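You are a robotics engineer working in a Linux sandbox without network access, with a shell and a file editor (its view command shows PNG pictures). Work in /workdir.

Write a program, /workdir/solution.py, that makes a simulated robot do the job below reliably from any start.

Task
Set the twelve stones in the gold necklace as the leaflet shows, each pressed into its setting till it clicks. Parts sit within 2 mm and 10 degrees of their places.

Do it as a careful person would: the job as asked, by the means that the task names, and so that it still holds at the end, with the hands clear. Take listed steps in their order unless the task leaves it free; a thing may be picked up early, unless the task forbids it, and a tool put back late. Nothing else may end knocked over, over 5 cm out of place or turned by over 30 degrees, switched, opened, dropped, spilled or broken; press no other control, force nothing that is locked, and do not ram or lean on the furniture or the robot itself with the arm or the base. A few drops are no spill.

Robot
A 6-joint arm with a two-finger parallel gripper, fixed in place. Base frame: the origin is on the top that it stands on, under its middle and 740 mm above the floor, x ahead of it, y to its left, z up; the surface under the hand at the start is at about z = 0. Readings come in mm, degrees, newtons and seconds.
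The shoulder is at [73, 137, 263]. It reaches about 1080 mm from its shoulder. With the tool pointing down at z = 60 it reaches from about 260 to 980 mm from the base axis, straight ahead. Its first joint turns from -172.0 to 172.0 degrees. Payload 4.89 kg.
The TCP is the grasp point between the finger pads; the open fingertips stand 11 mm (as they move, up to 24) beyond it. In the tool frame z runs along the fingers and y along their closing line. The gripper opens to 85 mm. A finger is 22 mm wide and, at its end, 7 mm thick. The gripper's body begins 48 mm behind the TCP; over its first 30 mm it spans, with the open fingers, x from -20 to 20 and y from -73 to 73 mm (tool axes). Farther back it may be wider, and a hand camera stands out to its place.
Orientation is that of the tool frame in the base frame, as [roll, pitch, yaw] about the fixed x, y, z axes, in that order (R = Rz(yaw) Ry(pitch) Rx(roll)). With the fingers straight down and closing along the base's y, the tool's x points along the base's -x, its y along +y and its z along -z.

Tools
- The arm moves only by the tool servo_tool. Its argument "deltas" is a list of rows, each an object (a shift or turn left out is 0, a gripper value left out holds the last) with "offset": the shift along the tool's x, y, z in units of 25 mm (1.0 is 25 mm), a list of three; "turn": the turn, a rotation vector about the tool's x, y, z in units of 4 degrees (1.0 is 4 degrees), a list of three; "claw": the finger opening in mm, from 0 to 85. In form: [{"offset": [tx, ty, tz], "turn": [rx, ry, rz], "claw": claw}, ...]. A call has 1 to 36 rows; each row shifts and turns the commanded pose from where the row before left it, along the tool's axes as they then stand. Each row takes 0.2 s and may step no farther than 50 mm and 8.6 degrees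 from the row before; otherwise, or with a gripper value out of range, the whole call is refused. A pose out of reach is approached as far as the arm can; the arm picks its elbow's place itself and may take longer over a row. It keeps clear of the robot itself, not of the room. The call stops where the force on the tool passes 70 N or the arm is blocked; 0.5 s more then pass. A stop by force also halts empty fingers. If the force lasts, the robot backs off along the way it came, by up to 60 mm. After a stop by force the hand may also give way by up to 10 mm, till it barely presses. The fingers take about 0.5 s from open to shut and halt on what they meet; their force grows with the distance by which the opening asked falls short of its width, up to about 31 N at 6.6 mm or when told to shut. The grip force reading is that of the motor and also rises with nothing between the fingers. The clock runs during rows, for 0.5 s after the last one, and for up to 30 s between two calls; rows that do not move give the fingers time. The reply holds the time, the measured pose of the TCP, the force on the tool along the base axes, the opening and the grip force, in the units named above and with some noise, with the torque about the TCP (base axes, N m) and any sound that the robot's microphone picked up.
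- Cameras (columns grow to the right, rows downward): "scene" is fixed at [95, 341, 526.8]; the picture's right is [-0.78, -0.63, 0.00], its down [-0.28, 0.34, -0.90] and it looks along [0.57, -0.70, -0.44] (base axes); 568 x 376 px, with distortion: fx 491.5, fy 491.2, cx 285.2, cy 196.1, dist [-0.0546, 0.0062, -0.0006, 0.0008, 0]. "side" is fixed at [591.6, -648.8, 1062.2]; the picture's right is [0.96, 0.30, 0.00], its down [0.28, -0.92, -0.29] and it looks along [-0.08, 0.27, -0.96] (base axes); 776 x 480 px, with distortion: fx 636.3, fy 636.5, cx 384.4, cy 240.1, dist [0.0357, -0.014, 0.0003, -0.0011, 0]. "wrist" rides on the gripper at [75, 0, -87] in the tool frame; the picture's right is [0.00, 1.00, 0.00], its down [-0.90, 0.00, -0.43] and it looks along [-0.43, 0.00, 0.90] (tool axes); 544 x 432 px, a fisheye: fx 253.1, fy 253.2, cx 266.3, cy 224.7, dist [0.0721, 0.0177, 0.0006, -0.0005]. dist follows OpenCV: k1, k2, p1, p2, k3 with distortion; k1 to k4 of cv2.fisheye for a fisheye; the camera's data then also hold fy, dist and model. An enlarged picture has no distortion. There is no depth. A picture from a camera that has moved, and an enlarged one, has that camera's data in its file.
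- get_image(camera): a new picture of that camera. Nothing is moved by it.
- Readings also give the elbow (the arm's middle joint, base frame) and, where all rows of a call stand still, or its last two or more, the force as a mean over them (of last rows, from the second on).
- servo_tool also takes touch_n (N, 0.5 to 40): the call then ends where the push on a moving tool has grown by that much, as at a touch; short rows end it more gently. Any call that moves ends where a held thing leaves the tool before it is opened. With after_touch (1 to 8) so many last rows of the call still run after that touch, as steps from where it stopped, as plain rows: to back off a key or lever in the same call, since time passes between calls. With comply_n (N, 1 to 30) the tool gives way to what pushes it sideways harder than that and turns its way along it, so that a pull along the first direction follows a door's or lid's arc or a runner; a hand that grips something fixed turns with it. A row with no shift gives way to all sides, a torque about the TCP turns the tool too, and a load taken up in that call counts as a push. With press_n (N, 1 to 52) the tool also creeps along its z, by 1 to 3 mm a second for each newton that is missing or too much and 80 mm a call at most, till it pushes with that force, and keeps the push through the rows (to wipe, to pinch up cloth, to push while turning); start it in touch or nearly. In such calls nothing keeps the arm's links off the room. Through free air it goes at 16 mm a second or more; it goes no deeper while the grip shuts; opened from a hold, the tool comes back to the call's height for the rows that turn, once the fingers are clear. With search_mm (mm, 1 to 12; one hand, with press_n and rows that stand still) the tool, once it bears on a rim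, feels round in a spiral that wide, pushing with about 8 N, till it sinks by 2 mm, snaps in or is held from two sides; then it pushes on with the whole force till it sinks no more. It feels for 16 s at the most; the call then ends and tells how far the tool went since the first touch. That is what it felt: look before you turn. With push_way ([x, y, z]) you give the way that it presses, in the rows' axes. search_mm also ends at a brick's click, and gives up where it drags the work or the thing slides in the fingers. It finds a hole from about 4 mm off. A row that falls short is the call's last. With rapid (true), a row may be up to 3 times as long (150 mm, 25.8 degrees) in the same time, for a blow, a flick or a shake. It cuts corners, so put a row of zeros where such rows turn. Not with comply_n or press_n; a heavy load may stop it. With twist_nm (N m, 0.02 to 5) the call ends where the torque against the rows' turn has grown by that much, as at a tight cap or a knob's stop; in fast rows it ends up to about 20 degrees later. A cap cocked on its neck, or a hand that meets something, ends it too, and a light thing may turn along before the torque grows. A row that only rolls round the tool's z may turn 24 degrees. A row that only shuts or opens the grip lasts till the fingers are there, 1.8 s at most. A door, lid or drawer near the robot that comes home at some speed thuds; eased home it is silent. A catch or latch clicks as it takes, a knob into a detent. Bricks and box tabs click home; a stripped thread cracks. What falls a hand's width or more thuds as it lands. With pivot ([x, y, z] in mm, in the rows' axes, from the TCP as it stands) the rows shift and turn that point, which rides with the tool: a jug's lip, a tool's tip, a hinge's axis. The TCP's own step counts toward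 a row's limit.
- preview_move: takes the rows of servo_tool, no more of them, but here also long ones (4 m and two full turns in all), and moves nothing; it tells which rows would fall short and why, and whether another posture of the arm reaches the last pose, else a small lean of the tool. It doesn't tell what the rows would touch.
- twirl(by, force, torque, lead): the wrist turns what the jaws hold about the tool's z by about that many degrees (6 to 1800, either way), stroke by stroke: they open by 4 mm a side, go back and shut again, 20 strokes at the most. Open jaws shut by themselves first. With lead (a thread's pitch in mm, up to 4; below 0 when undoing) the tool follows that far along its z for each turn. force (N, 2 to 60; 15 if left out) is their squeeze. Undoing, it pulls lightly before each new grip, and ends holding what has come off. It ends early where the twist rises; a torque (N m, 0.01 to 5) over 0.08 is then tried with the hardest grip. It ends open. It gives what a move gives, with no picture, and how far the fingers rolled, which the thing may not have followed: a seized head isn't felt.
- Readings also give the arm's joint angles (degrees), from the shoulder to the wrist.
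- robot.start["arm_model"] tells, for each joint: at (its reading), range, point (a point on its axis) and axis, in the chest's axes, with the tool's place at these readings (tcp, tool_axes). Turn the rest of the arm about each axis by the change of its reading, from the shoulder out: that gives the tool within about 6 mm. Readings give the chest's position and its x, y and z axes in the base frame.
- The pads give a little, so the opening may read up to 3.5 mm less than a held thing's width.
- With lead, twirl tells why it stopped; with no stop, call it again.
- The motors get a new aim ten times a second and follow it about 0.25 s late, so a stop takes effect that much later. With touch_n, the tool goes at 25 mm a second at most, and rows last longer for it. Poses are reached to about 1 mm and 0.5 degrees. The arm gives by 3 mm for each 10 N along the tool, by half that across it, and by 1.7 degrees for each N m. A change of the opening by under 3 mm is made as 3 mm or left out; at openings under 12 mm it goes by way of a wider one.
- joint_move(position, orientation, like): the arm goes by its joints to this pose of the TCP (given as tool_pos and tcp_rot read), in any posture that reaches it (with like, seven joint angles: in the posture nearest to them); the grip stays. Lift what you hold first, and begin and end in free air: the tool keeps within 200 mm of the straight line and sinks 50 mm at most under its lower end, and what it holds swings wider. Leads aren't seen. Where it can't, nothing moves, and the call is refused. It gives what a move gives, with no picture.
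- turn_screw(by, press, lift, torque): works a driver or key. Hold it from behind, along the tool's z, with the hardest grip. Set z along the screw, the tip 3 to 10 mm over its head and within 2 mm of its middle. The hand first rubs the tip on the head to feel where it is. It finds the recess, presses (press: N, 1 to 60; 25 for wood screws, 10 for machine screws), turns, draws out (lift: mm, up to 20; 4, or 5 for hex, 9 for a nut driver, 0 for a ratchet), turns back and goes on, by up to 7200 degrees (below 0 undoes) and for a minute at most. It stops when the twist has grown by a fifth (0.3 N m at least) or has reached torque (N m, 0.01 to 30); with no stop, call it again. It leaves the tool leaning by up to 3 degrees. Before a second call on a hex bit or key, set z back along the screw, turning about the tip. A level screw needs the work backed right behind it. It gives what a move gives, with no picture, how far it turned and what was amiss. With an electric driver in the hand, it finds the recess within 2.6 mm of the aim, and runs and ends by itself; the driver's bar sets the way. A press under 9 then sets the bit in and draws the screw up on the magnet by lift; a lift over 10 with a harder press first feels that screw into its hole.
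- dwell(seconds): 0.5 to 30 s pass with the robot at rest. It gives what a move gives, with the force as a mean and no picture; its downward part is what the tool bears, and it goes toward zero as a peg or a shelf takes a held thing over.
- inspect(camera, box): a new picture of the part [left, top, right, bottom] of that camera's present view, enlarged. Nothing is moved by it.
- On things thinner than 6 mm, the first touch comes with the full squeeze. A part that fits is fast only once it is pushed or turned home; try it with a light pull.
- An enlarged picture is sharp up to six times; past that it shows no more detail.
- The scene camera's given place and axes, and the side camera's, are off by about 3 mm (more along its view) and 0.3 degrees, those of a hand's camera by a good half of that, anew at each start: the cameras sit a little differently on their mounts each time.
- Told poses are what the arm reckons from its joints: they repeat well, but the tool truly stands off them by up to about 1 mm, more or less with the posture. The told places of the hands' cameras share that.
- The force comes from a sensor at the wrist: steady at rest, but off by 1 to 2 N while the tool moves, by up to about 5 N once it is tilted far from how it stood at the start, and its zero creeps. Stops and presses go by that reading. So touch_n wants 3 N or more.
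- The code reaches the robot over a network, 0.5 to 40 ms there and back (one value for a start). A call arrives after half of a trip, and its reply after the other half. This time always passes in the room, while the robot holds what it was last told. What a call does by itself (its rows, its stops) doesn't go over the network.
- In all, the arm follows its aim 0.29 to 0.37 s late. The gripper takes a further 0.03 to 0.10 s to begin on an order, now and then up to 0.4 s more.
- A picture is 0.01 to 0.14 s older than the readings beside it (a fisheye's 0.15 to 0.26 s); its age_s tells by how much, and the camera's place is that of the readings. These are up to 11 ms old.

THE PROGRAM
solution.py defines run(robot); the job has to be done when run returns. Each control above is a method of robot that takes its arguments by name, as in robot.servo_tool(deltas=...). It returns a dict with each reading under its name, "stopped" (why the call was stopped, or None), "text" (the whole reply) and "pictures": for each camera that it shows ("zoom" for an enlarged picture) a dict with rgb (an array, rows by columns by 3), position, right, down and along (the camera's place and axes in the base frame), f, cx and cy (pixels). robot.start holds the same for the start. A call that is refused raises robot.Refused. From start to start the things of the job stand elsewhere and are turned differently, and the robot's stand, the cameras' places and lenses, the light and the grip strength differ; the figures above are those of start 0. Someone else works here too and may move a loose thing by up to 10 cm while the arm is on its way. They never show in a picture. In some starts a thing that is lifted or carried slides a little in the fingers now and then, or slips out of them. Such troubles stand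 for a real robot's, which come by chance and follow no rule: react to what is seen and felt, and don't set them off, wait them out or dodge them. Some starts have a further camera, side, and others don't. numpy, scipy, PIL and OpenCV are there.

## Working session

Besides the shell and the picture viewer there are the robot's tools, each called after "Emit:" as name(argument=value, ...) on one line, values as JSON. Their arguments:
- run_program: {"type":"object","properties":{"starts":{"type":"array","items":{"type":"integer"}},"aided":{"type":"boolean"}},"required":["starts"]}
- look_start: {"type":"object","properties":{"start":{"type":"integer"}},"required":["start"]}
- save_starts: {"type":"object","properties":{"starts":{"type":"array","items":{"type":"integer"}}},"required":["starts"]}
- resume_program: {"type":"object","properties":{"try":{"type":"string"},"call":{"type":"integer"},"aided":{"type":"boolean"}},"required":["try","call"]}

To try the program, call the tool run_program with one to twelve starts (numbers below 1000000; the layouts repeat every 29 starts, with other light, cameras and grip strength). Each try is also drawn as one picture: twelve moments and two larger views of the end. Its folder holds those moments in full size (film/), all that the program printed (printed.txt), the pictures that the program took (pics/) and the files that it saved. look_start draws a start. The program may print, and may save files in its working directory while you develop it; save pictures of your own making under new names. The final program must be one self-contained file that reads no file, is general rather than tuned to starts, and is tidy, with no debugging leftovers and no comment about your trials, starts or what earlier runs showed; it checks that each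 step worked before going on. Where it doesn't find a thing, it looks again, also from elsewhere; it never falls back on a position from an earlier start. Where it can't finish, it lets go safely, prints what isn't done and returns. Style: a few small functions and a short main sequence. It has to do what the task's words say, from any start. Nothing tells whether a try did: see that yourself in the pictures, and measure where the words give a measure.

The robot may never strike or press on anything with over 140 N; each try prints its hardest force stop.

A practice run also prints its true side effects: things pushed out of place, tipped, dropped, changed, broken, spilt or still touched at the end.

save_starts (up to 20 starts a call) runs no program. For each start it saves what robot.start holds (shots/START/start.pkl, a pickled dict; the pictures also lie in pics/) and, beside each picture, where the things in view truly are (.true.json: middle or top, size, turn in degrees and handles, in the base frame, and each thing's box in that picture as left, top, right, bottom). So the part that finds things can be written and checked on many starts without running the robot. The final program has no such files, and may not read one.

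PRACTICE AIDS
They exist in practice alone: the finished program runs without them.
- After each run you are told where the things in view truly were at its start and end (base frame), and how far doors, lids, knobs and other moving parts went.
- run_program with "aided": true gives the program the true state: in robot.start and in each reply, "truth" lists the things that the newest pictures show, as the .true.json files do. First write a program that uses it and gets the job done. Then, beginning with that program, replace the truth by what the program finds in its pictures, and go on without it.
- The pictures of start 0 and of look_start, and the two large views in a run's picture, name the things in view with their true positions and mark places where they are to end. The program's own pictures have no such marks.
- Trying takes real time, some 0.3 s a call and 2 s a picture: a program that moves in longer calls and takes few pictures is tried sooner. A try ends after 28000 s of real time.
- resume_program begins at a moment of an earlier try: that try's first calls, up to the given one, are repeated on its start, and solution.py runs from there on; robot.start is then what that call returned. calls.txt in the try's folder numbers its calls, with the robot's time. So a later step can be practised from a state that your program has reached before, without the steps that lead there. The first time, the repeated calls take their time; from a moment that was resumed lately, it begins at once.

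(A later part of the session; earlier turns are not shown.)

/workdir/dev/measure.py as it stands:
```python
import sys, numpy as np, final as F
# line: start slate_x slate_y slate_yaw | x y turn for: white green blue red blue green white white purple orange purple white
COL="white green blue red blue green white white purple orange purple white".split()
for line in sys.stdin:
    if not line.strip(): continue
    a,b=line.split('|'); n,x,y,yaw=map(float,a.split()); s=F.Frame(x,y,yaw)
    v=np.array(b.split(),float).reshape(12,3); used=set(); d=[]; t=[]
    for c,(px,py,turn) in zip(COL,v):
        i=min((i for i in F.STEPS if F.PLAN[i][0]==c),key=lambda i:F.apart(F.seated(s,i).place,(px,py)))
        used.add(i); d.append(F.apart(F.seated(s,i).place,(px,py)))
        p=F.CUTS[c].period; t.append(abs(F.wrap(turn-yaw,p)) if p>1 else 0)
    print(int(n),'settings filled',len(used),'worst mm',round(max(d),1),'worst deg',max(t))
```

Emit:
run_program(starts=[2001,2002,2003,2004,2005,2006,2007,2008,2009,2010], aided=false)

```text
start 2001: the program ran to its end; ended at 457 s after 283 calls; force stops 0; side effects: none; picture: runs/034_start2001/film.png
truly, at the start (base frame, mm): white pearl button middle [463.0, -201.0, 6.0], turned 47.0 degrees; square green stone middle [338.0, -232.0, 6.0], turned -45.0 degrees; round blue stone middle [635.0, -584.0, 6.0], turned -158.0 degrees; oval red stone middle [472.0, -252.0, 6.0], turned 61.0 degrees; round blue stone middle [815.0, -542.0, 6.0], turned 75.0 degrees; square green stone middle [818.0, -424.0, 6.0], turned 11.0 degrees; white pearl button middle [745.0, -441.0, 6.0], turned -149.0 degrees; white pearl button middle [536.0, -456.0, 6.0], turned 31.0 degrees; oval purple stone middle [471.0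, -417.0, 6.0], turned 121.0 degrees; square orange stone middle [359.0, -285.0, 6.0], turned -120.0 degrees; oval purple stone middle [373.0, -339.0, 6.0], turned 147.0 degrees; white pearl button middle [486.0, -467.0, 6.0], turned -126.0 degrees; setting slate middle [636.0, -325.0, 10.0], turned -45.0 degrees; teal crystal drop middle [291.0, -101.0, 19.0], turned 135.0 degrees; white pearl bead middle [328.0, -62.0, 8.0], turned 123.0 degrees; blue barrel bead middle [366.0, -25.0, 10.0], turned 79.0 degrees
truly, at the end (base frame, mm): white pearl button middle [606.0, -242.0, 24.0], turned 47.0 degrees; square green stone middle [590.0, -277.0, 24.0], turned -44.0 degrees; round blue stone middle [592.0, -316.0, 24.0], turned -158.0 degrees; oval red stone middle [611.0, -349.0, 24.0], turned 136.0 degrees; round blue stone middle [645.0, -369.0, 24.0], turned 35.0 degrees; square green stone middle [683.0, -371.0, 24.0], turned 46.0 degrees; white pearl button middle [718.0, -355.0, 24.0], turned -149.0 degrees; white pearl button middle [549.0, -305.0, 24.0], turned 32.0 degrees; oval purple stone middle [560.0, -344.0, 24.0], turned 136.0 degrees; square orange stone middle [583.0, -377.0, 24.0], turned -135.0 degrees; oval purple stone middle [616.0, -401.0, 24.0], turned 135.0 degrees; white pearl button middle [655.0, -412.0, 24.0], turned -127.0 degrees; setting slate middle [636.0, -325.0, 10.0], turned -45.0 degrees; necklace leaflet middle [765.0, -97.0, 133.0], turned -37.0 degrees
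All twelve stones are set.

start 2002: the program ran to its end; ended at 426 s after 262 calls; force stops 0; side effects: none; picture: runs/034_start2002/film.png
truly, at the start (base frame, mm): white pearl button middle [450.0, -207.0, 6.0], turned -168.0 degrees; square green stone middle [358.0, -94.0, 6.0], turned -141.0 degrees; round blue stone middle [775.0, -388.0, 6.0], turned 42.0 degrees; oval red stone middle [501.0, -119.0, 6.0], turned 130.0 degrees; round blue stone middle [738.0, -504.0, 6.0], turned 159.0 degrees; square green stone middle [735.0, -406.0, 6.0], turned 125.0 degrees; white pearl button middle [853.0, -542.0, 6.0], turned 162.0 degrees; white pearl button middle [487.0, -439.0, 6.0], turned -167.0 degrees; oval purple stone middle [554.0, -90.0, 6.0], turned -72.0 degrees; square orange stone middle [444.0, -363.0, 6.0], turned 99.0 degrees; oval purple stone middle [487.0, -170.0, 6.0], turned 166.0 degrees; white pearl button middle [660.0, -443.0, 6.0], turned -15.0 degrees; necklace leaflet middle [861.0, -115.0, 133.0], turned -37.0 degrees; setting slate middle [636.0, -255.0, 10.0], turned -45.0 degrees; gold spacer bead middle [397.0, 81.0, 5.0], turned 17.0 degrees; blue barrel bead middle [366.0, 46.0, 10.0], turned 79.0 degrees
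truly, at the end (base frame, mm): white pearl button middle [606.0, -171.0, 24.0], turned -168.0 degrees; square green stone middle [683.0, -300.0, 24.0], turned -135.0 degrees; round blue stone middle [592.0, -245.0, 24.0], turned 33.0 degrees; oval red stone middle [612.0, -278.0, 24.0], turned 136.0 degrees; round blue stone middle [645.0, -298.0, 24.0], turned 159.0 degrees; square green stone middle [590.0, -206.0, 24.0], turned 135.0 degrees; white pearl button middle [656.0, -341.0, 24.0], turned 124.0 degrees; white pearl button middle [549.0, -234.0, 24.0], turned -167.0 degrees; oval purple stone middle [616.0, -330.0, 24.0], turned -44.0 degrees; square orange stone middle [583.0, -306.0, 24.0], turned 137.0 degrees; oval purple stone middle [560.0, -273.0, 24.0], turned 135.0 degrees; white pearl button middle [719.0, -284.0, 24.0], turned -13.0 degrees; setting slate middle [636.0, -254.0, 10.0], turned -45.0 degrees; necklace leaflet middle [861.0, -115.0, 133.0], turned -37.0 degrees
All twelve stones are set.

start 2003: the program ran to its end; ended at 456 s after 280 calls; force stops 0; side effects: none; picture: runs/034_start2003/film.png
truly, at the start (base frame, mm): white pearl button middle [474.0, -40.0, 6.0], turned -69.0 degrees; square green stone middle [798.0, -427.0, 6.0], turned -9.0 degrees; round blue stone middle [738.0, -445.0, 6.0], turned 98.0 degrees; oval red stone middle [478.0, -178.0, 6.0], turned -176.0 degrees; round blue stone middle [672.0, -532.0, 6.0], turned 126.0 degrees; square green stone middle [532.0, -485.0, 6.0], turned -84.0 degrees; white pearl button middle [766.0, -519.0, 6.0], turned -167.0 degrees; white pearl button middle [836.0, -383.0, 6.0], turned 81.0 degrees; oval purple stone middle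 [464.0, -375.0, 6.0], turned 164.0 degrees; square orange stone middle [412.0, -178.0, 6.0], turned 101.0 degrees; oval purple stone middle [385.0, -247.0, 6.0], turned -150.0 degrees; white pearl button middle [444.0, -460.0, 6.0], turned 42.0 degrees; teal crystal drop middle [291.0, -101.0, 19.0], turned 135.0 degrees; white pearl bead middle [251.0, -59.0, 8.0], turned 90.0 degrees; white pearl bead middle [328.0, -62.0, 8.0], turned 123.0 degrees; purple round bead middle [213.0, -22.0, 9.0], turned 109.0 degrees
truly, at the end (base frame, mm): white pearl button middle [606.0, -242.0, 24.0], turned -69.0 degrees; square green stone middle [683.0, -371.0, 24.0], turned -44.0 degrees; round blue stone middle [591.0, -315.0, 24.0], turned 99.0 degrees; oval red stone middle [611.0, -349.0, 24.0], turned 136.0 degrees; round blue stone middle [644.0, -369.0, 24.0], turned 126.0 degrees; square green stone middle [589.0, -277.0, 24.0], turned -44.0 degrees; white pearl button middle [655.0, -411.0, 24.0], turned -167.0 degrees; white pearl button middle [718.0, -355.0, 24.0], turned 82.0 degrees; oval purple stone middle [559.0, -343.0, 24.0], turned 135.0 degrees; square orange stone middle [583.0, -377.0, 24.0], turned 135.0 degrees; oval purple stone middle [616.0, -400.0, 24.0], turned -45.0 degrees; white pearl button middle [549.0, -304.0, 24.0], turned 42.0 degrees; setting slate middle [635.0, -325.0, 10.0], turned -45.0 degrees; necklace leaflet middle [840.0, -170.0, 133.0], turned -50.0 degrees
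All twelve stones are set.

start 2004: the program ran to its end; ended at 511 s after 310 calls; force stops 0; side effects: none; picture: runs/034_start2004/film.png
truly, at the start (base frame, mm): white pearl button middle [461.0, -225.0, 6.0], turned 123.0 degrees; square green stone middle [450.0, -115.0, 6.0], turned -65.0 degrees; round blue stone middle [820.0, -283.0, 6.0], turned 47.0 degrees; oval red stone middle [557.0, -67.0, 6.0], turned -86.0 degrees; round blue stone middle [633.0, -480.0, 6.0], turned 65.0 degrees; square green stone middle [596.0, -519.0, 6.0], turned 111.0 degrees; white pearl button middle [781.0, -471.0, 6.0], turned -165.0 degrees; white pearl button middle [812.0, -411.0, 6.0], turned 101.0 degrees; oval purple stone middle [369.0, -238.0, 6.0], turned -153.0 degrees; square orange stone middle [553.0, 5.0, 6.0], turned -75.0 degrees; oval purple stone middle [511.0, -134.0, 6.0], turned 41.0 degrees; white pearl button middle [947.0, -418.0, 6.0], turned 55.0 degrees; blue barrel bead middle [366.0, 46.0, 10.0], turned 79.0 degrees; white pearl bead middle [328.0, 9.0, 8.0], turned 123.0 degrees; gold spacer bead middle [397.0, 81.0, 5.0], turned 17.0 degrees; teal crystal drop middle [291.0, -31.0, 19.0], turned 135.0 degrees
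truly, at the end (base frame, mm): white pearl button middle [603.0, -170.0, 24.0], turned 152.0 degrees; square green stone middle [587.0, -206.0, 24.0], turned -46.0 degrees; round blue stone middle [589.0, -244.0, 24.0], turned 47.0 degrees; oval red stone middle [609.0, -278.0, 24.0], turned -44.0 degrees; round blue stone middle [642.0, -298.0, 24.0], turned 65.0 degrees; square green stone middle [680.0, -300.0, 24.0], turned 135.0 degrees; white pearl button middle [546.0, -233.0, 24.0], turned -165.0 degrees; white pearl button middle [715.0, -284.0, 24.0], turned 101.0 degrees; oval purple stone middle [613.0, -329.0, 24.0], turned -44.0 degrees; square orange stone middle [580.0, -306.0, 24.0], turned -46.0 degrees; oval purple stone middle [557.0, -272.0, 24.0], turned 136.0 degrees; white pearl button middle [652.0, -340.0, 24.0], turned 20.0 degrees; setting slate middle [633.0, -254.0, 10.0], turned -45.0 degrees; necklace leaflet middle [838.0, -93.0, 133.0], turned -50.0 degrees
All twelve stones are set.

start 2005: the program ran to its end; ended at 531 s after 334 calls; force stops 0; side effects: none; picture: runs/034_start2005/film.png
truly, at the start (base frame, mm): white pearl button middle [411.0, -365.0, 6.0], turned 16.0 degrees; square green stone middle [529.0, -372.0, 6.0], turned -146.0 degrees; round blue stone middle [628.0, -132.0, 6.0], turned 37.0 degrees; oval red stone middle [858.0, -418.0, 6.0], turned -22.0 degrees; round blue stone middle [780.0, -551.0, 6.0], turned -142.0 degrees; square green stone middle [847.0, -667.0, 6.0], turned 100.0 degrees; white pearl button middle [920.0, -403.0, 6.0], turned 176.0 degrees; white pearl button middle [826.0, -469.0, 6.0], turned 170.0 degrees; oval purple stone middle [517.0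, -164.0, 6.0], turned 1.0 degrees; square orange stone middle [528.0, -39.0, 6.0], turned 97.0 degrees; oval purple stone middle [569.0, -180.0, 6.0], turned -160.0 degrees; white pearl button middle [617.0, -498.0, 6.0], turned -13.0 degrees; teal crystal drop middle [362.0, -101.0, 19.0], turned 135.0 degrees; white pearl bead middle [399.0, -62.0, 8.0], turned 123.0 degrees; blue barrel bead middle [436.0, -25.0, 10.0], turned 79.0 degrees; gold spacer bead middle [468.0, 10.0, 5.0], turned 17.0 degrees
truly, at the end (base frame, mm): white pearl button middle [621.0, -305.0, 24.0], turned 16.0 degrees; square green stone middle [662.0, -277.0, 24.0], turned -136.0 degrees; round blue stone middle [664.0, -316.0, 24.0], turned 36.0 degrees; oval red stone middle [684.0, -349.0, 24.0], turned -44.0 degrees; round blue stone middle [717.0, -369.0, 24.0], turned -141.0 degrees; square green stone middle [756.0, -371.0, 24.0], turned 45.0 degrees; white pearl button middle [728.0, -412.0, 24.0], turned 141.0 degrees; white pearl button middle [791.0, -354.0, 24.0], turned 170.0 degrees; oval purple stone middle [689.0, -401.0, 24.0], turned -44.0 degrees; square orange stone middle [656.0, -378.0, 24.0], turned 136.0 degrees; oval purple stone middle [632.0, -344.0, 24.0], turned 136.0 degrees; white pearl button middle [678.0, -242.0, 24.0], turned -13.0 degrees; setting slate middle [708.0, -325.0, 10.0], turned -45.0 degrees; necklace leaflet middle [929.0, -146.0, 133.0], turned -50.0 degrees
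All twelve stones are set.

start 2006: the program ran to its end; ended at 513 s after 326 calls; force stops 0; side effects: none; picture: runs/034_start2006/film.png
truly, at the start (base frame, mm): white pearl button middle [539.0, 749.0, 6.0], turned -64.0 degrees; square green stone middle [517.0, 554.0, 6.0], turned 97.0 degrees; round blue stone middle [550.0, 843.0, 6.0], turned -145.0 degrees; oval red stone middle [144.0, 662.0, 6.0], turned 82.0 degrees; round blue stone middle [432.0, 841.0, 6.0], turned -140.0 degrees; square green stone middle [612.0, 654.0, 6.0], turned -167.0 degrees; white pearl button middle [297.0, 513.0, 6.0], turned 147.0 degrees; white pearl button middle [561.0, 660.0, 6.0], turned -130.0 degrees; oval purple stone middle [445.0, 621.0, 6.0], turned -171.0 degrees; square orange stone middle [47.0, 530.0, 6.0], turned -41.0 degrees; oval purple stone middle [261.0, 485.0, 6.0], turned -100.0 degrees; white pearl button middle [499.0, 868.0, 6.0], turned 180.0 degrees; teal crystal drop middle [101.0, 362.0, 19.0], turned -135.0 degrees; white pearl bead middle [62.0, 399.0, 8.0], turned -147.0 degrees; blue barrel bead middle [25.0, 436.0, 10.0], turned 169.0 degrees; white pearl bead middle [59.0, 322.0, 8.0], turned 180.0 degrees
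truly, at the end (base frame, mm): white pearl button middle [412.0, 726.0, 24.0], turned -64.0 degrees; square green stone middle [277.0, 660.0, 24.0], turned 135.0 degrees; round blue stone middle [369.0, 715.0, 24.0], turned -154.0 degrees; oval red stone middle [349.0, 682.0, 24.0], turned 45.0 degrees; round blue stone middle [316.0, 662.0, 24.0], turned 148.0 degrees; square green stone middle [371.0, 754.0, 24.0], turned -135.0 degrees; white pearl button middle [242.0, 677.0, 24.0], turned 147.0 degrees; white pearl button middle [305.0, 619.0, 24.0], turned -130.0 degrees; oval purple stone middle [344.0, 630.0, 24.0], turned -135.0 degrees; square orange stone middle [377.0, 654.0, 24.0], turned -46.0 degrees; oval purple stone middle [400.0, 687.0, 24.0], turned -135.0 degrees; white pearl button middle [355.0, 789.0, 24.0], turned 161.0 degrees; setting slate middle [325.0, 706.0, 10.0], turned 45.0 degrees; necklace leaflet middle [145.0, 930.0, 133.0], turned 40.0 degrees
All twelve stones are set.

start 2007: the program ran to its end; ended at 441 s after 287 calls; force stops 0; side effects: none; picture: runs/034_start2007/film.png
truly, at the start (base frame, mm): white pearl button middle [424.0, -152.0, 6.0], turned -29.0 degrees; square green stone middle [690.0, -481.0, 6.0], turned -14.0 degrees; round blue stone middle [709.0, -519.0, 6.0], turned -3.0 degrees; oval red stone middle [462.0, -102.0, 6.0], turned -178.0 degrees; round blue stone middle [870.0, -505.0, 6.0], turned -167.0 degrees; square green stone middle [721.0, -442.0, 6.0], turned 147.0 degrees; white pearl button middle [770.0, -479.0, 6.0], turned -118.0 degrees; white pearl button middle [710.0, -594.0, 6.0], turned -45.0 degrees; oval purple stone middle [514.0, -55.0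, 6.0], turned 159.0 degrees; square orange stone middle [499.0, -391.0, 6.0], turned 143.0 degrees; oval purple stone middle [512.0, -447.0, 6.0], turned -150.0 degrees; white pearl button middle [659.0, -591.0, 6.0], turned 151.0 degrees; setting slate middle [636.0, -325.0, 10.0], turned -45.0 degrees; teal crystal drop middle [291.0, -101.0, 19.0], turned 135.0 degrees; white pearl bead middle [328.0, -62.0, 8.0], turned 123.0 degrees
truly, at the end (base frame, mm): white pearl button middle [606.0, -242.0, 24.0], turned -30.0 degrees; square green stone middle [683.0, -371.0, 24.0], turned -45.0 degrees; round blue stone middle [592.0, -316.0, 24.0], turned -2.0 degrees; oval red stone middle [612.0, -349.0, 24.0], turned 135.0 degrees; round blue stone middle [645.0, -369.0, 24.0], turned -176.0 degrees; square green stone middle [590.0, -277.0, 24.0], turned -136.0 degrees; white pearl button middle [719.0, -355.0, 24.0], turned -119.0 degrees; white pearl button middle [656.0, -412.0, 24.0], turned -45.0 degrees; oval purple stone middle [616.0, -401.0, 24.0], turned 135.0 degrees; square orange stone middle [583.0, -377.0, 24.0], turned 135.0 degrees; oval purple stone middle [560.0, -344.0, 24.0], turned -45.0 degrees; white pearl button middle [549.0, -305.0, 24.0], turned 150.0 degrees; setting slate middle [636.0, -325.0, 10.0], turned -45.0 degrees; necklace leaflet middle [813.0, -124.0, 133.0], turned -49.0 degrees
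All twelve stones are set.

start 2008: the program ran to its end; ended at 469 s after 278 calls; force stops 0; side effects: none; picture: runs/034_start2008/film.png
truly, at the start (base frame, mm): white pearl button middle [270.0, -418.0, 6.0], turned 135.0 degrees; square green stone middle [180.0, -414.0, 6.0], turned 54.0 degrees; round blue stone middle [178.0, -780.0, 6.0], turned 147.0 degrees; oval red stone middle [277.0, -368.0, 6.0], turned 44.0 degrees; round blue stone middle [127.0, -735.0, 6.0], turned -23.0 degrees; square green stone middle [277.0, -814.0, 6.0], turned 106.0 degrees; white pearl button middle [401.0, -780.0, 6.0], turned -140.0 degrees; white pearl button middle [436.0, -887.0, 6.0], turned -77.0 degrees; oval purple stone middle [432.0, -368.0, 6.0], turned 92.0 degrees; square orange stone middle [232.0, -476.0, 6.0], turned -163.0 degrees; oval purple stone middle [106.0, -632.0, 6.0], turned 179.0 degrees; white pearl button middle [85.0, -818.0, 6.0], turned 168.0 degrees; setting slate middle [270.0, -630.0, 10.0], turned -90.0 degrees
truly, at the end (base frame, mm): white pearl button middle [308.0, -549.0, 24.0], turned 136.0 degrees; square green stone middle [271.0, -563.0, 24.0], turned 91.0 degrees; round blue stone middle [245.0, -666.0, 24.0], turned 147.0 degrees; oval red stone middle [236.0, -629.0, 24.0], turned 90.0 degrees; round blue stone middle [245.0, -591.0, 24.0], turned -42.0 degrees; square green stone middle [271.0, -695.0, 24.0], turned 90.0 degrees; white pearl button middle [307.0, -709.0, 24.0], turned -140.0 degrees; white pearl button middle [222.0, -704.0, 24.0], turned -118.0 degrees; oval purple stone middle [203.0, -669.0, 24.0], turned 90.0 degrees; square orange stone middle [196.0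, -629.0, 24.0], turned 180.0 degrees; oval purple stone middle [203.0, -589.0, 24.0], turned -89.0 degrees; white pearl button middle [223.0, -553.0, 24.0], turned 169.0 degrees; setting slate middle [270.0, -629.0, 10.0], turned -90.0 degrees; necklace leaflet middle [549.0, -630.0, 133.0], turned -90.0 degrees
All twelve stones are set.

start 2009: the program ran to its end; ended at 517 s after 327 calls; force stops 0; side effects: none; picture: runs/034_start2009/film.png
truly, at the start (base frame, mm): white pearl button middle [335.0, -423.0, 6.0], turned 32.0 degrees; square green stone middle [220.0, -449.0, 6.0], turned 87.0 degrees; round blue stone middle [381.0, -842.0, 6.0], turned 167.0 degrees; oval red stone middle [256.0, -416.0, 6.0], turned 170.0 degrees; round blue stone middle [67.0, -580.0, 6.0], turned -95.0 degrees; square green stone middle [95.0, -787.0, 6.0], turned -32.0 degrees; white pearl button middle [357.0, -950.0, 6.0], turned 58.0 degrees; white pearl button middle [258.0, -805.0, 6.0], turned 110.0 degrees; oval purple stone middle [143.0, -292.0, 6.0], turned -18.0 degrees; square orange stone middle [306.0, -311.0, 6.0], turned 165.0 degrees; oval purple stone middle [154.0, -438.0, 6.0], turned -39.0 degrees; white pearl button middle [102.0, -622.0, 6.0], turned 180.0 degrees; setting slate middle [270.0, -630.0, 10.0], turned -90.0 degrees; necklace leaflet middle [542.0, -585.0, 133.0], turned -84.0 degrees; teal crystal drop middle [184.0, -228.0, 19.0], turned 90.0 degrees; white pearl bead middle [238.0, -226.0, 8.0], turned 78.0 degrees
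truly, at the end (base frame, mm): white pearl button middle [307.0, -550.0, 24.0], turned 33.0 degrees; square green stone middle [271.0, -563.0, 24.0], turned 90.0 degrees; round blue stone middle [245.0, -667.0, 24.0], turned 168.0 degrees; oval red stone middle [236.0, -629.0, 24.0], turned -89.0 degrees; round blue stone middle [245.0, -592.0, 24.0], turned -95.0 degrees; square green stone middle [271.0, -695.0, 24.0], turned 1.0 degrees; white pearl button middle [222.0, -705.0, 24.0], turned 54.0 degrees; white pearl button middle [307.0, -709.0, 24.0], turned 109.0 degrees; oval purple stone middle [203.0, -669.0, 24.0], turned 91.0 degrees; square orange stone middle [196.0, -629.0, 24.0], turned 180.0 degrees; oval purple stone middle [203.0, -589.0, 24.0], turned -89.0 degrees; white pearl button middle [222.0, -554.0, 24.0], turned -180.0 degrees; setting slate middle [270.0, -629.0, 10.0], turned -90.0 degrees; necklace leaflet middle [542.0, -585.0, 133.0], turned -84.0 degrees
With 6 stones set: the white stone is not where it was
All twelve stones are set.

start 2010: the program ran to its end; ended at 509 s after 316 calls; force stops 0; side effects: none; picture: runs/034_start2010/film.png
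truly, at the start (base frame, mm): white pearl button middle [642.0, -107.0, 6.0], turned -136.0 degrees; square green stone middle [518.0, -398.0, 6.0], turned 28.0 degrees; round blue stone middle [981.0, -489.0, 6.0], turned 5.0 degrees; oval red stone middle [489.0, -295.0, 6.0], turned 91.0 degrees; round blue stone middle [600.0, -458.0, 6.0], turned 84.0 degrees; square green stone middle [780.0, -488.0, 6.0], turned 0.0 degrees; white pearl button middle [603.0, -530.0, 6.0], turned -158.0 degrees; white pearl button middle [463.0, -355.0, 6.0], turned 78.0 degrees; oval purple stone middle [462.0, -160.0, 6.0], turned -94.0 degrees; square orange stone middle [615.0, -155.0, 6.0], turned 65.0 degrees; oval purple stone middle [517.0, -149.0, 6.0], turned -3.0 degrees; white pearl button middle [849.0, -527.0, 6.0], turned -86.0 degrees; teal crystal drop middle [362.0, -101.0, 19.0], turned 135.0 degrees; white pearl bead middle [399.0, -62.0, 8.0], turned 123.0 degrees; setting slate middle [707.0, -325.0, 10.0], turned -45.0 degrees; white pearl bead middle [322.0, -59.0, 8.0], turned 90.0 degrees
truly, at the end (base frame, mm): white pearl button middle [677.0, -242.0, 24.0], turned -136.0 degrees; square green stone middle [661.0, -277.0, 24.0], turned 45.0 degrees; round blue stone middle [716.0, -369.0, 24.0], turned -13.0 degrees; oval red stone middle [683.0, -349.0, 24.0], turned 136.0 degrees; round blue stone middle [663.0, -316.0, 24.0], turned 85.0 degrees; square green stone middle [755.0, -371.0, 24.0], turned 46.0 degrees; white pearl button middle [727.0, -412.0, 24.0], turned -158.0 degrees; white pearl button middle [620.0, -305.0, 24.0], turned 79.0 degrees; oval purple stone middle [688.0, -401.0, 24.0], turned -44.0 degrees; square orange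 stone middle [654.0, -377.0, 24.0], turned 45.0 degrees; oval purple stone middle [631.0, -344.0, 24.0], turned -44.0 degrees; white pearl button middle [790.0, -355.0, 24.0], turned -117.0 degrees; setting slate middle [707.0, -325.0, 10.0], turned -45.0 degrees; necklace leaflet middle [839.0, -100.0, 133.0], turned -46.0 degrees
All twelve stones are set.
```

```bash
cd /workdir/dev; python3 measure.py <<'EOF'
2001 636 -325 -45 | 606 -242 47 590 -277 -44 592 -316 -158 611 -349 136 645 -369 35 683 -371 46 718 -355 -149 549 -305 32 560 -344 136 583 -377 -135 616 -401 135 655 -412 -127
2002 636 -254 -45 | 606 -171 -168 683 -300 -135 592 -245 33 612 -278 136 645 -298 159 590 -206 135 656 -341 124 549 -234 -167 616 -330 -44 583 -306 137 560 -273 135 719 -284 -13
2003 635 -325 -45 | 606 -242 -69 683 -371 -44 591 -315 99 611 -349 136 644 -369 126 589 -277 -44 655 -411 -167 718 -355 82 559 -343 135 583 -377 135 616 -400 -45 549 -304 42
2004 633 -254 -45 | 603 -170 152 587 -206 -46 589 -244 47 609 -278 -44 642 -298 65 680 -300 135 546 -233 -165 715 -284 101 613 -329 -44 580 -306 -46 557 -272 136 652 -340 20
2005 708 -325 -45 | 621 -305 16 662 -277 -136 664 -316 36 684 -349 -44 717 -369 -141 756 -371 45 728 -412 141 791 -354 170 689 -401 -44 656 -378 136 632 -344 136 678 -242 -13
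2006 325 706 45 | 412 726 -64 277 660 135 369 715 -154 349 682 45 316 662 148 371 754 -135 242 677 147 305 619 -130 344 630 -135 377 654 -46 400 687 -135 355 789 161
2007 636 -325 -45 | 606 -242 -30 683 -371 -45 592 -316 -2 612 -349 135 645 -369 -176 590 -277 -136 719 -355 -119 656 -412 -45 616 -401 135 583 -377 135 560 -344 -45 549 -305 150
2008 270 -629 -90 | 308 -549 136 271 -563 91 245 -666 147 236 -629 90 245 -591 -42 271 -695 90 307 -709 -140 222 -704 -118 203 -669 90 196 -629 180 203 -589 -89 223 -553 169
2009 270 -629 -90 | 307 -550 33 271 -563 90 245 -667 168 236 -629 -89 245 -592 -95 271 -695 1 222 -705 54 307 -709 109 203 -669 91 196 -629 180 203 -589 -89 222 -554 -180
2010 707 -325 -45 | 677 -242 -136 661 -277 45 716 -369 -13 683 -349 136 663 -316 85 755 -371 46 727 -412 -158 620 -305 79 688 -401 -44 654 -377 45 631 -344 -44 790 -355 -117
EOF
```

```text
2001 settings filled 12 worst mm 1.0 worst deg 1.0
2002 settings filled 12 worst mm 1.0 worst deg 2.0
2003 settings filled 12 worst mm 1.2 worst deg 1.0
2004 settings filled 12 worst mm 1.3 worst deg 1.0
2005 settings filled 12 worst mm 0.8 worst deg 1.0
2006 settings filled 12 worst mm 0.7 worst deg 1.0
2007 settings filled 12 worst mm 1.0 worst deg 1.0
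2008 settings filled 12 worst mm 0.9 worst deg 1.0
2009 settings filled 12 worst mm 0.9 worst deg 1.0
2010 settings filled 12 worst mm 0.8 worst deg 1.0
```

Emit:
run_program(starts=[2011,2012,2013,2014,2015,2016,2017,2018,2019], aided=false)

```text
start 2011: the program ran to its end; ended at 468 s after 291 calls; force stops 0; side effects: none; picture: runs/035_start2011/film.png
truly, at the start (base frame, mm): white pearl button middle [587.0, -214.0, 6.0], turned 133.0 degrees; square green stone middle [563.0, -377.0, 6.0], turned 113.0 degrees; round blue stone middle [844.0, -524.0, 6.0], turned -149.0 degrees; oval red stone middle [576.0, -80.0, 6.0], turned 71.0 degrees; round blue stone middle [801.0, -510.0, 6.0], turned -36.0 degrees; square green stone middle [885.0, -623.0, 6.0], turned 83.0 degrees; white pearl button middle [825.0, -452.0, 6.0], turned -86.0 degrees; white pearl button middle [761.0, -497.0, 6.0], turned -57.0 degrees; oval purple stone middle [499.0, -379.0, 6.0], turned -110.0 degrees; square orange stone middle [534.0, -269.0, 6.0], turned 143.0 degrees; oval purple stone middle [644.0, -494.0, 6.0], turned 147.0 degrees; white pearl button middle [607.0, -591.0, 6.0], turned 54.0 degrees; teal crystal drop middle [362.0, -101.0, 19.0], turned 135.0 degrees; blue barrel bead middle [436.0, -25.0, 10.0], turned 79.0 degrees; white pearl bead middle [399.0, -62.0, 8.0], turned 123.0 degrees; gold spacer bead middle [468.0, 10.0, 5.0], turned 17.0 degrees
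truly, at the end (base frame, mm): white pearl button middle [676.0, -242.0, 24.0], turned 133.0 degrees; square green stone middle [660.0, -277.0, 24.0], turned 135.0 degrees; round blue stone middle [714.0, -369.0, 24.0], turned 177.0 degrees; oval red stone middle [681.0, -348.0, 24.0], turned 135.0 degrees; round blue stone middle [662.0, -315.0, 24.0], turned -34.0 degrees; square green stone middle [753.0, -371.0, 24.0], turned 45.0 degrees; white pearl button middle [788.0, -355.0, 24.0], turned -86.0 degrees; white pearl button middle [619.0, -304.0, 24.0], turned -58.0 degrees; oval purple stone middle [630.0, -343.0, 24.0], turned -45.0 degrees; square orange stone middle [653.0, -377.0, 24.0], turned 135.0 degrees; oval purple stone middle [686.0, -400.0, 24.0], turned 135.0 degrees; white pearl button middle [725.0, -411.0, 24.0], turned 54.0 degrees; setting slate middle [705.0, -325.0, 10.0], turned -45.0 degrees; necklace leaflet middle [889.0, -135.0, 133.0], turned -40.0 degrees
All twelve stones are set.

start 2012: the program ran to its end; ended at 440 s after 265 calls; force stops 0; side effects: none; picture: runs/035_start2012/film.png
truly, at the start (base frame, mm): white pearl button middle [413.0, -336.0, 6.0], turned 180.0 degrees; square green stone middle [528.0, -211.0, 6.0], turned -7.0 degrees; round blue stone middle [763.0, -505.0, 6.0], turned 25.0 degrees; oval red stone middle [432.0, -204.0, 6.0], turned -152.0 degrees; round blue stone middle [748.0, -600.0, 6.0], turned 151.0 degrees; square green stone middle [827.0, -463.0, 6.0], turned -23.0 degrees; white pearl button middle [741.0, -535.0, 6.0], turned -50.0 degrees; white pearl button middle [542.0, -481.0, 6.0], turned -8.0 degrees; oval purple stone middle [469.0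, -155.0, 6.0], turned 47.0 degrees; square orange stone middle [579.0, -113.0, 6.0], turned 124.0 degrees; oval purple stone middle [486.0, -246.0, 6.0], turned -22.0 degrees; white pearl button middle [658.0, -567.0, 6.0], turned -148.0 degrees; gold spacer bead middle [397.0, 10.0, 5.0], turned 17.0 degrees; blue barrel bead middle [366.0, -25.0, 10.0], turned 79.0 degrees; white pearl bead middle [361.0, 47.0, 8.0], turned -173.0 degrees; white pearl bead middle [328.0, -62.0, 8.0], turned 123.0 degrees
truly, at the end (base frame, mm): white pearl button middle [605.0, -242.0, 24.0], turned 179.0 degrees; square green stone middle [589.0, -277.0, 24.0], turned -45.0 degrees; round blue stone middle [591.0, -315.0, 24.0], turned 25.0 degrees; oval red stone middle [611.0, -349.0, 24.0], turned -45.0 degrees; round blue stone middle [644.0, -369.0, 24.0], turned 151.0 degrees; square green stone middle [682.0, -371.0, 24.0], turned -45.0 degrees; white pearl button middle [717.0, -355.0, 24.0], turned -51.0 degrees; white pearl button middle [548.0, -304.0, 24.0], turned -8.0 degrees; oval purple stone middle [615.0, -400.0, 24.0], turned 136.0 degrees; square orange stone middle [582.0, -377.0, 24.0], turned 135.0 degrees; oval purple stone middle [559.0, -343.0, 24.0], turned -45.0 degrees; white pearl button middle [654.0, -412.0, 24.0], turned -148.0 degrees; setting slate middle [635.0, -325.0, 10.0], turned -45.0 degrees; necklace leaflet middle [797.0, -105.0, 133.0], turned -35.0 degrees
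All twelve stones are set.

start 2013: the program ran to its end; ended at 467 s after 306 calls; force stops 0; side effects: none; picture: runs/035_start2013/film.png
truly, at the start (base frame, mm): white pearl button middle [481.0, -239.0, 6.0], turned -66.0 degrees; square green stone middle [523.0, -134.0, 6.0], turned -116.0 degrees; round blue stone middle [652.0, -466.0, 6.0], turned 22.0 degrees; oval red stone middle [547.0, -75.0, 6.0], turned 158.0 degrees; round blue stone middle [647.0, -583.0, 6.0], turned -99.0 degrees; square green stone middle [975.0, -363.0, 6.0], turned 93.0 degrees; white pearl button middle [745.0, -465.0, 6.0], turned -165.0 degrees; white pearl button middle [466.0, -299.0, 6.0], turned -64.0 degrees; oval purple stone middle [543.0, -178.0, 6.0], turned 144.0 degrees; square orange stone middle [448.0, -150.0, 6.0], turned -165.0 degrees; oval purple stone middle [513.0, -466.0, 6.0], turned -34.0 degrees; white pearl button middle [803.0, -511.0, 6.0], turned -163.0 degrees; setting slate middle [672.0, -290.0, 10.0], turned -45.0 degrees; necklace leaflet middle [774.0, -42.0, 133.0], turned -39.0 degrees
truly, at the end (base frame, mm): white pearl button middle [642.0, -207.0, 24.0], turned -67.0 degrees; square green stone middle [719.0, -336.0, 24.0], turned -134.0 degrees; round blue stone middle [627.0, -280.0, 24.0], turned 23.0 degrees; oval red stone middle [647.0, -314.0, 24.0], turned 135.0 degrees; round blue stone middle [681.0, -334.0, 24.0], turned -98.0 degrees; square green stone middle [625.0, -242.0, 24.0], turned 45.0 degrees; white pearl button middle [754.0, -319.0, 24.0], turned -167.0 degrees; white pearl button middle [585.0, -270.0, 24.0], turned -64.0 degrees; oval purple stone middle [652.0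, -365.0, 24.0], turned 135.0 degrees; square orange stone middle [619.0, -342.0, 24.0], turned -135.0 degrees; oval purple stone middle [596.0, -309.0, 24.0], turned -44.0 degrees; white pearl button middle [691.0, -376.0, 24.0], turned -164.0 degrees; setting slate middle [671.0, -290.0, 10.0], turned -45.0 degrees; necklace leaflet middle [774.0, -42.0, 133.0], turned -39.0 degrees
All twelve stones are set.

start 2014: the program ran to its end; ended at 468 s after 292 calls; force stops 0; side effects: none; picture: runs/035_start2014/film.png
truly, at the start (base frame, mm): white pearl button middle [480.0, -245.0, 6.0], turned -120.0 degrees; square green stone middle [530.0, -280.0, 6.0], turned 145.0 degrees; round blue stone middle [771.0, -600.0, 6.0], turned -87.0 degrees; oval red stone middle [489.0, -313.0, 6.0], turned -18.0 degrees; round blue stone middle [790.0, -494.0, 6.0], turned -93.0 degrees; square green stone middle [699.0, -553.0, 6.0], turned -37.0 degrees; white pearl button middle [869.0, -499.0, 6.0], turned -88.0 degrees; white pearl button middle [634.0, -479.0, 6.0], turned 10.0 degrees; oval purple stone middle [536.0, -159.0, 6.0], turned 40.0 degrees; square orange stone middle [428.0, -216.0, 6.0], turned -172.0 degrees; oval purple stone middle [459.0, -157.0, 6.0], turned -140.0 degrees; white pearl button middle [556.0, -408.0, 6.0], turned 136.0 degrees; teal crystal drop middle [362.0, -101.0, 19.0], turned 135.0 degrees; white pearl bead middle [322.0, -59.0, 8.0], turned 90.0 degrees; white pearl bead middle [399.0, -62.0, 8.0], turned 123.0 degrees
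truly, at the end (base frame, mm): white pearl button middle [677.0, -242.0, 24.0], turned -118.0 degrees; square green stone middle [660.0, -277.0, 24.0], turned 134.0 degrees; round blue stone middle [715.0, -369.0, 24.0], turned -122.0 degrees; oval red stone middle [682.0, -349.0, 24.0], turned -45.0 degrees; round blue stone middle [662.0, -315.0, 24.0], turned -92.0 degrees; square green stone middle [754.0, -371.0, 24.0], turned -45.0 degrees; white pearl button middle [789.0, -355.0, 24.0], turned -118.0 degrees; white pearl button middle [726.0, -412.0, 24.0], turned 10.0 degrees; oval purple stone middle [630.0, -344.0, 24.0], turned 136.0 degrees; square orange stone middle [654.0, -377.0, 24.0], turned -135.0 degrees; oval purple stone middle [687.0, -400.0, 24.0], turned -44.0 degrees; white pearl button middle [619.0, -304.0, 24.0], turned 136.0 degrees; setting slate middle [706.0, -325.0, 10.0], turned -45.0 degrees; necklace leaflet middle [950.0, -186.0, 133.0], turned -49.0 degrees
All twelve stones are set.

start 2015: the program ran to its end; ended at 627 s after 424 calls; force stops 0; side effects: none; picture: runs/035_start2015/film.png
truly, at the start (base frame, mm): white pearl button middle [525.0, -422.0, 6.0], turned 23.0 degrees; square green stone middle [510.0, -536.0, 6.0], turned -68.0 degrees; round blue stone middle [896.0, -553.0, 6.0], turned -116.0 degrees; oval red stone middle [556.0, -167.0, 6.0], turned -155.0 degrees; round blue stone middle [563.0, -471.0, 6.0], turned -168.0 degrees; square green stone middle [602.0, -539.0, 6.0], turned -149.0 degrees; white pearl button middle [864.0, -656.0, 6.0], turned -117.0 degrees; white pearl button middle [669.0, -625.0, 6.0], turned -115.0 degrees; oval purple stone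 middle [440.0, -223.0, 6.0], turned -172.0 degrees; square orange stone middle [430.0, -381.0, 6.0], turned 0.0 degrees; oval purple stone middle [584.0, -249.0, 6.0], turned -21.0 degrees; white pearl button middle [841.0, -482.0, 6.0], turned -26.0 degrees; teal crystal drop middle [362.0, -172.0, 19.0], turned 135.0 degrees; white pearl bead middle [322.0, -129.0, 8.0], turned 90.0 degrees
truly, at the end (base frame, mm): white pearl button middle [676.0, -312.0, 24.0], turned 22.0 degrees; square green stone middle [753.0, -441.0, 24.0], turned -45.0 degrees; round blue stone middle [714.0, -439.0, 24.0], turned -131.0 degrees; oval red stone middle [681.0, -419.0, 24.0], turned 134.0 degrees; round blue stone middle [662.0, -385.0, 24.0], turned -169.0 degrees; square green stone middle [660.0, -347.0, 24.0], turned -135.0 degrees; white pearl button middle [725.0, -482.0, 24.0], turned -112.0 degrees; white pearl button middle [619.0, -374.0, 24.0], turned -115.0 degrees; oval purple stone middle [686.0, -471.0, 24.0], turned 135.0 degrees; square orange stone middle [653.0, -447.0, 24.0], turned 45.0 degrees; oval purple stone middle [629.0, -413.0, 24.0], turned -44.0 degrees; white pearl button middle [788.0, -425.0, 24.0], turned -96.0 degrees; setting slate middle [705.0, -395.0, 10.0], turned -46.0 degrees; necklace leaflet middle [868.0, -204.0, 133.0], turned -44.0 degrees
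With 3 stones set: the green stone is not where it was
With 6 stones set: the white stone is not where it was
All twelve stones are set.

start 2016: the program ran to its end; ended at 467 s after 299 calls; force stops 0; side effects: none; picture: runs/035_start2016/film.png
truly, at the start (base frame, mm): white pearl button middle [423.0, -142.0, 6.0], turned -31.0 degrees; square green stone middle [307.0, -263.0, 6.0], turned -67.0 degrees; round blue stone middle [487.0, -400.0, 6.0], turned -89.0 degrees; oval red stone middle [622.0, 2.0, 6.0], turned -171.0 degrees; round blue stone middle [547.0, -460.0, 6.0], turned -48.0 degrees; square green stone middle [743.0, -418.0, 6.0], turned -34.0 degrees; white pearl button middle [794.0, -504.0, 6.0], turned -132.0 degrees; white pearl button middle [666.0, -573.0, 6.0], turned -50.0 degrees; oval purple stone middle [378.0, -135.0, 6.0], turned -50.0 degrees; square orange stone middle [428.0, -222.0, 6.0], turned -69.0 degrees; oval purple stone middle [496.0, -138.0, 6.0], turned 117.0 degrees; white pearl button middle [710.0, -482.0, 6.0], turned -161.0 degrees; gold spacer bead middle [362.0, 46.0, 5.0], turned 17.0 degrees; white pearl bead middle [325.0, 83.0, 8.0], turned -173.0 degrees; blue barrel bead middle [330.0, 10.0, 10.0], turned 79.0 degrees; necklace leaflet middle [843.0, -131.0, 133.0], turned -47.0 degrees
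truly, at the end (base frame, mm): white pearl button middle [571.0, -206.0, 24.0], turned -31.0 degrees; square green stone middle [555.0, -241.0, 24.0], turned -44.0 degrees; round blue stone middle [557.0, -280.0, 24.0], turned -89.0 degrees; oval red stone middle [577.0, -313.0, 24.0], turned -44.0 degrees; round blue stone middle [610.0, -333.0, 24.0], turned -48.0 degrees; square green stone middle [648.0, -335.0, 24.0], turned -45.0 degrees; white pearl button middle [620.0, -376.0, 24.0], turned -132.0 degrees; white pearl button middle [514.0, -269.0, 24.0], turned -55.0 degrees; oval purple stone middle [581.0, -365.0, 24.0], turned -45.0 degrees; square orange stone middle [548.0, -341.0, 24.0], turned -45.0 degrees; oval purple stone middle [525.0, -308.0, 24.0], turned 135.0 degrees; white pearl button middle [683.0, -319.0, 24.0], turned -162.0 degrees; setting slate middle [601.0, -289.0, 10.0], turned -45.0 degrees; necklace leaflet middle [843.0, -131.0, 133.0], turned -47.0 degrees
All twelve stones are set.

start 2017: the program ran to its end; ended at 412 s after 249 calls; force stops 0; side effects: none; picture: runs/035_start2017/film.png
truly, at the start (base frame, mm): white pearl button middle [457.0, -69.0, 6.0], turned -163.0 degrees; square green stone middle [405.0, -389.0, 6.0], turned 175.0 degrees; round blue stone middle [730.0, -529.0, 6.0], turned -94.0 degrees; oval red stone middle [497.0, -402.0, 6.0], turned -115.0 degrees; round blue stone middle [453.0, -221.0, 6.0], turned 100.0 degrees; square green stone middle [594.0, -441.0, 6.0], turned -55.0 degrees; white pearl button middle [816.0, -497.0, 6.0], turned -17.0 degrees; white pearl button middle [741.0, -388.0, 6.0], turned -155.0 degrees; oval purple stone middle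 [430.0, -172.0, 6.0], turned -24.0 degrees; square orange stone middle [382.0, -320.0, 6.0], turned 162.0 degrees; oval purple stone middle [513.0, -123.0, 6.0], turned -26.0 degrees; white pearl button middle [668.0, -577.0, 6.0], turned 154.0 degrees; setting slate middle [636.0, -255.0, 10.0], turned -45.0 degrees; teal crystal drop middle [291.0, -31.0, 19.0], turned 135.0 degrees; white pearl bead middle [328.0, 9.0, 8.0], turned 123.0 degrees
truly, at the end (base frame, mm): white pearl button middle [606.0, -171.0, 24.0], turned -164.0 degrees; square green stone middle [683.0, -300.0, 24.0], turned 135.0 degrees; round blue stone middle [644.0, -298.0, 24.0], turned -93.0 degrees; oval red stone middle [611.0, -278.0, 24.0], turned -44.0 degrees; round blue stone middle [591.0, -245.0, 24.0], turned 101.0 degrees; square green stone middle [589.0, -206.0, 24.0], turned -45.0 degrees; white pearl button middle [655.0, -341.0, 24.0], turned -15.0 degrees; white pearl button middle [718.0, -284.0, 24.0], turned -155.0 degrees; oval purple stone middle [615.0, -330.0, 24.0], turned -44.0 degrees; square orange stone middle [582.0, -306.0, 24.0], turned 135.0 degrees; oval purple stone middle [559.0, -273.0, 24.0], turned -45.0 degrees; white pearl button middle [548.0, -234.0, 24.0], turned 153.0 degrees; setting slate middle [635.0, -254.0, 10.0], turned -45.0 degrees; necklace leaflet middle [839.0, -53.0, 133.0], turned -50.0 degrees
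All twelve stones are set.

start 2018: the program ran to its end; ended at 504 s after 354 calls; force stops 0; side effects: none; picture: runs/035_start2018/film.png
truly, at the start (base frame, mm): white pearl button middle [716.0, -382.0, 6.0], turned -142.0 degrees; square green stone middle [474.0, -159.0, 6.0], turned 85.0 degrees; round blue stone middle [721.0, -507.0, 6.0], turned 163.0 degrees; oval red stone middle [569.0, -111.0, 6.0], turned -139.0 degrees; round blue stone middle [834.0, -535.0, 6.0], turned 15.0 degrees; square green stone middle [816.0, -456.0, 6.0], turned 155.0 degrees; white pearl button middle [406.0, -302.0, 6.0], turned -42.0 degrees; white pearl button middle [586.0, -408.0, 6.0], turned -161.0 degrees; oval purple stone middle [420.0, -169.0, 6.0], turned -179.0 degrees; square orange stone middle [519.0, -147.0, 6.0], turned 67.0 degrees; oval purple stone middle [529.0, -21.0, 6.0], turned 163.0 degrees; white pearl button middle [585.0, -517.0, 6.0], turned -92.0 degrees; teal crystal drop middle [291.0, -31.0, 19.0], turned 135.0 degrees; white pearl bead middle [328.0, 9.0, 8.0], turned 123.0 degrees; setting slate middle [636.0, -255.0, 10.0], turned -45.0 degrees; blue barrel bead middle [366.0, 46.0, 10.0], turned 79.0 degrees
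truly, at the end (base frame, mm): white pearl button middle [606.0, -171.0, 24.0], turned -131.0 degrees; square green stone middle [590.0, -206.0, 24.0], turned 45.0 degrees; round blue stone middle [592.0, -245.0, 24.0], turned 134.0 degrees; oval red stone middle [612.0, -278.0, 24.0], turned 135.0 degrees; round blue stone middle [645.0, -298.0, 24.0], turned -25.0 degrees; square green stone middle [684.0, -300.0, 24.0], turned 135.0 degrees; white pearl button middle [549.0, -234.0, 24.0], turned -43.0 degrees; white pearl button middle [719.0, -284.0, 24.0], turned -161.0 degrees; oval purple stone middle [560.0, -273.0, 24.0], turned 135.0 degrees; square orange stone middle [584.0, -307.0, 24.0], turned 45.0 degrees; oval purple stone middle [617.0, -330.0, 24.0], turned 137.0 degrees; white pearl button middle [656.0, -341.0, 24.0], turned -92.0 degrees; setting slate middle [636.0, -254.0, 10.0], turned -45.0 degrees; necklace leaflet middle [835.0, -102.0, 133.0], turned -52.0 degrees
With 1 stones set: the blue stone was not gripped well
All twelve stones are set.

start 2019: the program ran to its end; ended at 519 s after 338 calls; force stops 0; side effects: none; picture: runs/035_start2019/film.png
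truly, at the start (base frame, mm): white pearl button middle [507.0, -116.0, 6.0], turned 58.0 degrees; square green stone middle [462.0, -159.0, 6.0], turned -89.0 degrees; round blue stone middle [748.0, -419.0, 6.0], turned -166.0 degrees; oval red stone middle [470.0, -363.0, 6.0], turned 82.0 degrees; round blue stone middle [852.0, -446.0, 6.0], turned 65.0 degrees; square green stone middle [564.0, -441.0, 6.0], turned 116.0 degrees; white pearl button middle [529.0, -372.0, 6.0], turned 51.0 degrees; white pearl button middle [793.0, -561.0, 6.0], turned 50.0 degrees; oval purple stone middle [405.0, -320.0, 6.0], turned -114.0 degrees; square orange stone middle [587.0, -117.0, 6.0], turned 96.0 degrees; oval purple stone middle [463.0, -242.0, 6.0], turned 51.0 degrees; white pearl button middle [929.0, -393.0, 6.0], turned 13.0 degrees; necklace leaflet middle [833.0, -113.0, 133.0], turned -47.0 degrees; setting slate middle [672.0, -290.0, 10.0], turned -45.0 degrees; blue barrel bead middle [401.0, 10.0, 10.0], turned 79.0 degrees; gold spacer bead middle [433.0, 46.0, 5.0], turned 17.0 degrees
truly, at the end (base frame, mm): white pearl button middle [641.0, -206.0, 24.0], turned 58.0 degrees; square green stone middle [625.0, -241.0, 24.0], turned -135.0 degrees; round blue stone middle [627.0, -280.0, 24.0], turned 170.0 degrees; oval red stone middle [647.0, -313.0, 24.0], turned 137.0 degrees; round blue stone middle [680.0, -333.0, 24.0], turned 66.0 degrees; square green stone middle [719.0, -335.0, 24.0], turned 135.0 degrees; white pearl button middle [584.0, -269.0, 24.0], turned 51.0 degrees; white pearl button middle [691.0, -376.0, 24.0], turned -5.0 degrees; oval purple stone middle [652.0, -365.0, 24.0], turned -44.0 degrees; square orange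 stone middle [619.0, -342.0, 24.0], turned 135.0 degrees; oval purple stone middle [595.0, -308.0, 24.0], turned 136.0 degrees; white pearl button middle [754.0, -319.0, 24.0], turned -5.0 degrees; setting slate middle [671.0, -289.0, 10.0], turned -45.0 degrees; necklace leaflet middle [833.0, -113.0, 133.0], turned -47.0 degrees
With 0 stones set: the red stone is not where it was
All twelve stones are set.
```

```bash
cd /workdir/dev; md5sum ../solution.py; python3 measure.py <<'EOF'
2011 705 -325 -45 | 676 -242 133 660 -277 135 714 -369 177 681 -348 135 662 -315 -34 753 -371 45 788 -355 -86 619 -304 -58 630 -343 -45 653 -377 135 686 -400 135 725 -411 54
2012 635 -325 -45 | 605 -242 179 589 -277 -45 591 -315 25 611 -349 -45 644 -369 151 682 -371 -45 717 -355 -51 548 -304 -8 615 -400 136 582 -377 135 559 -343 -45 654 -412 -148
2013 671 -290 -45 | 642 -207 -67 719 -336 -134 627 -280 23 647 -314 135 681 -334 -98 625 -242 45 754 -319 -167 585 -270 -64 652 -365 135 619 -342 -135 596 -309 -44 691 -376 -164
2014 706 -325 -45 | 677 -242 -118 660 -277 134 715 -369 -122 682 -349 -45 662 -315 -92 754 -371 -45 789 -355 -118 726 -412 10 630 -344 136 654 -377 -135 687 -400 -44 619 -304 136
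2015 705 -395 -46 | 676 -312 22 753 -441 -45 714 -439 -131 681 -419 134 662 -385 -169 660 -347 -135 725 -482 -112 619 -374 -115 686 -471 135 653 -447 45 629 -413 -44 788 -425 -96
2016 601 -289 -45 | 571 -206 -31 555 -241 -44 557 -280 -89 577 -313 -44 610 -333 -48 648 -335 -45 620 -376 -132 514 -269 -55 581 -365 -45 548 -341 -45 525 -308 135 683 -319 -162
2017 635 -254 -45 | 606 -171 -164 683 -300 135 644 -298 -93 611 -278 -44 591 -245 101 589 -206 -45 655 -341 -15 718 -284 -155 615 -330 -44 582 -306 135 559 -273 -45 548 -234 153
2018 636 -254 -45 | 606 -171 -131 590 -206 45 592 -245 134 612 -278 135 645 -298 -25 684 -300 135 549 -234 -43 719 -284 -161 560 -273 135 584 -307 45 617 -330 137 656 -341 -92
2019 671 -289 -45 | 641 -206 58 625 -241 -135 627 -280 170 647 -313 137 680 -333 66 719 -335 135 584 -269 51 691 -376 -5 652 -365 -44 619 -342 135 595 -308 136 754 -319 -5
EOF
```

```text
5197ab3b3b853a5af77de1b77a53bdcf  ../solution.py
2011 settings filled 12 worst mm 1.3 worst deg 0
2012 settings filled 12 worst mm 1.1 worst deg 1.0
2013 settings filled 12 worst mm 0.9 worst deg 1.0
2014 settings filled 12 worst mm 1.0 worst deg 1.0
2015 settings filled 12 worst mm 1.6 worst deg 2.0
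2016 settings filled 12 worst mm 1.0 worst deg 1.0
2017 settings filled 12 worst mm 1.0 worst deg 1.0
2018 settings filled 12 worst mm 0.8 worst deg 2.0
2019 settings filled 12 worst mm 0.8 worst deg 2.0
```

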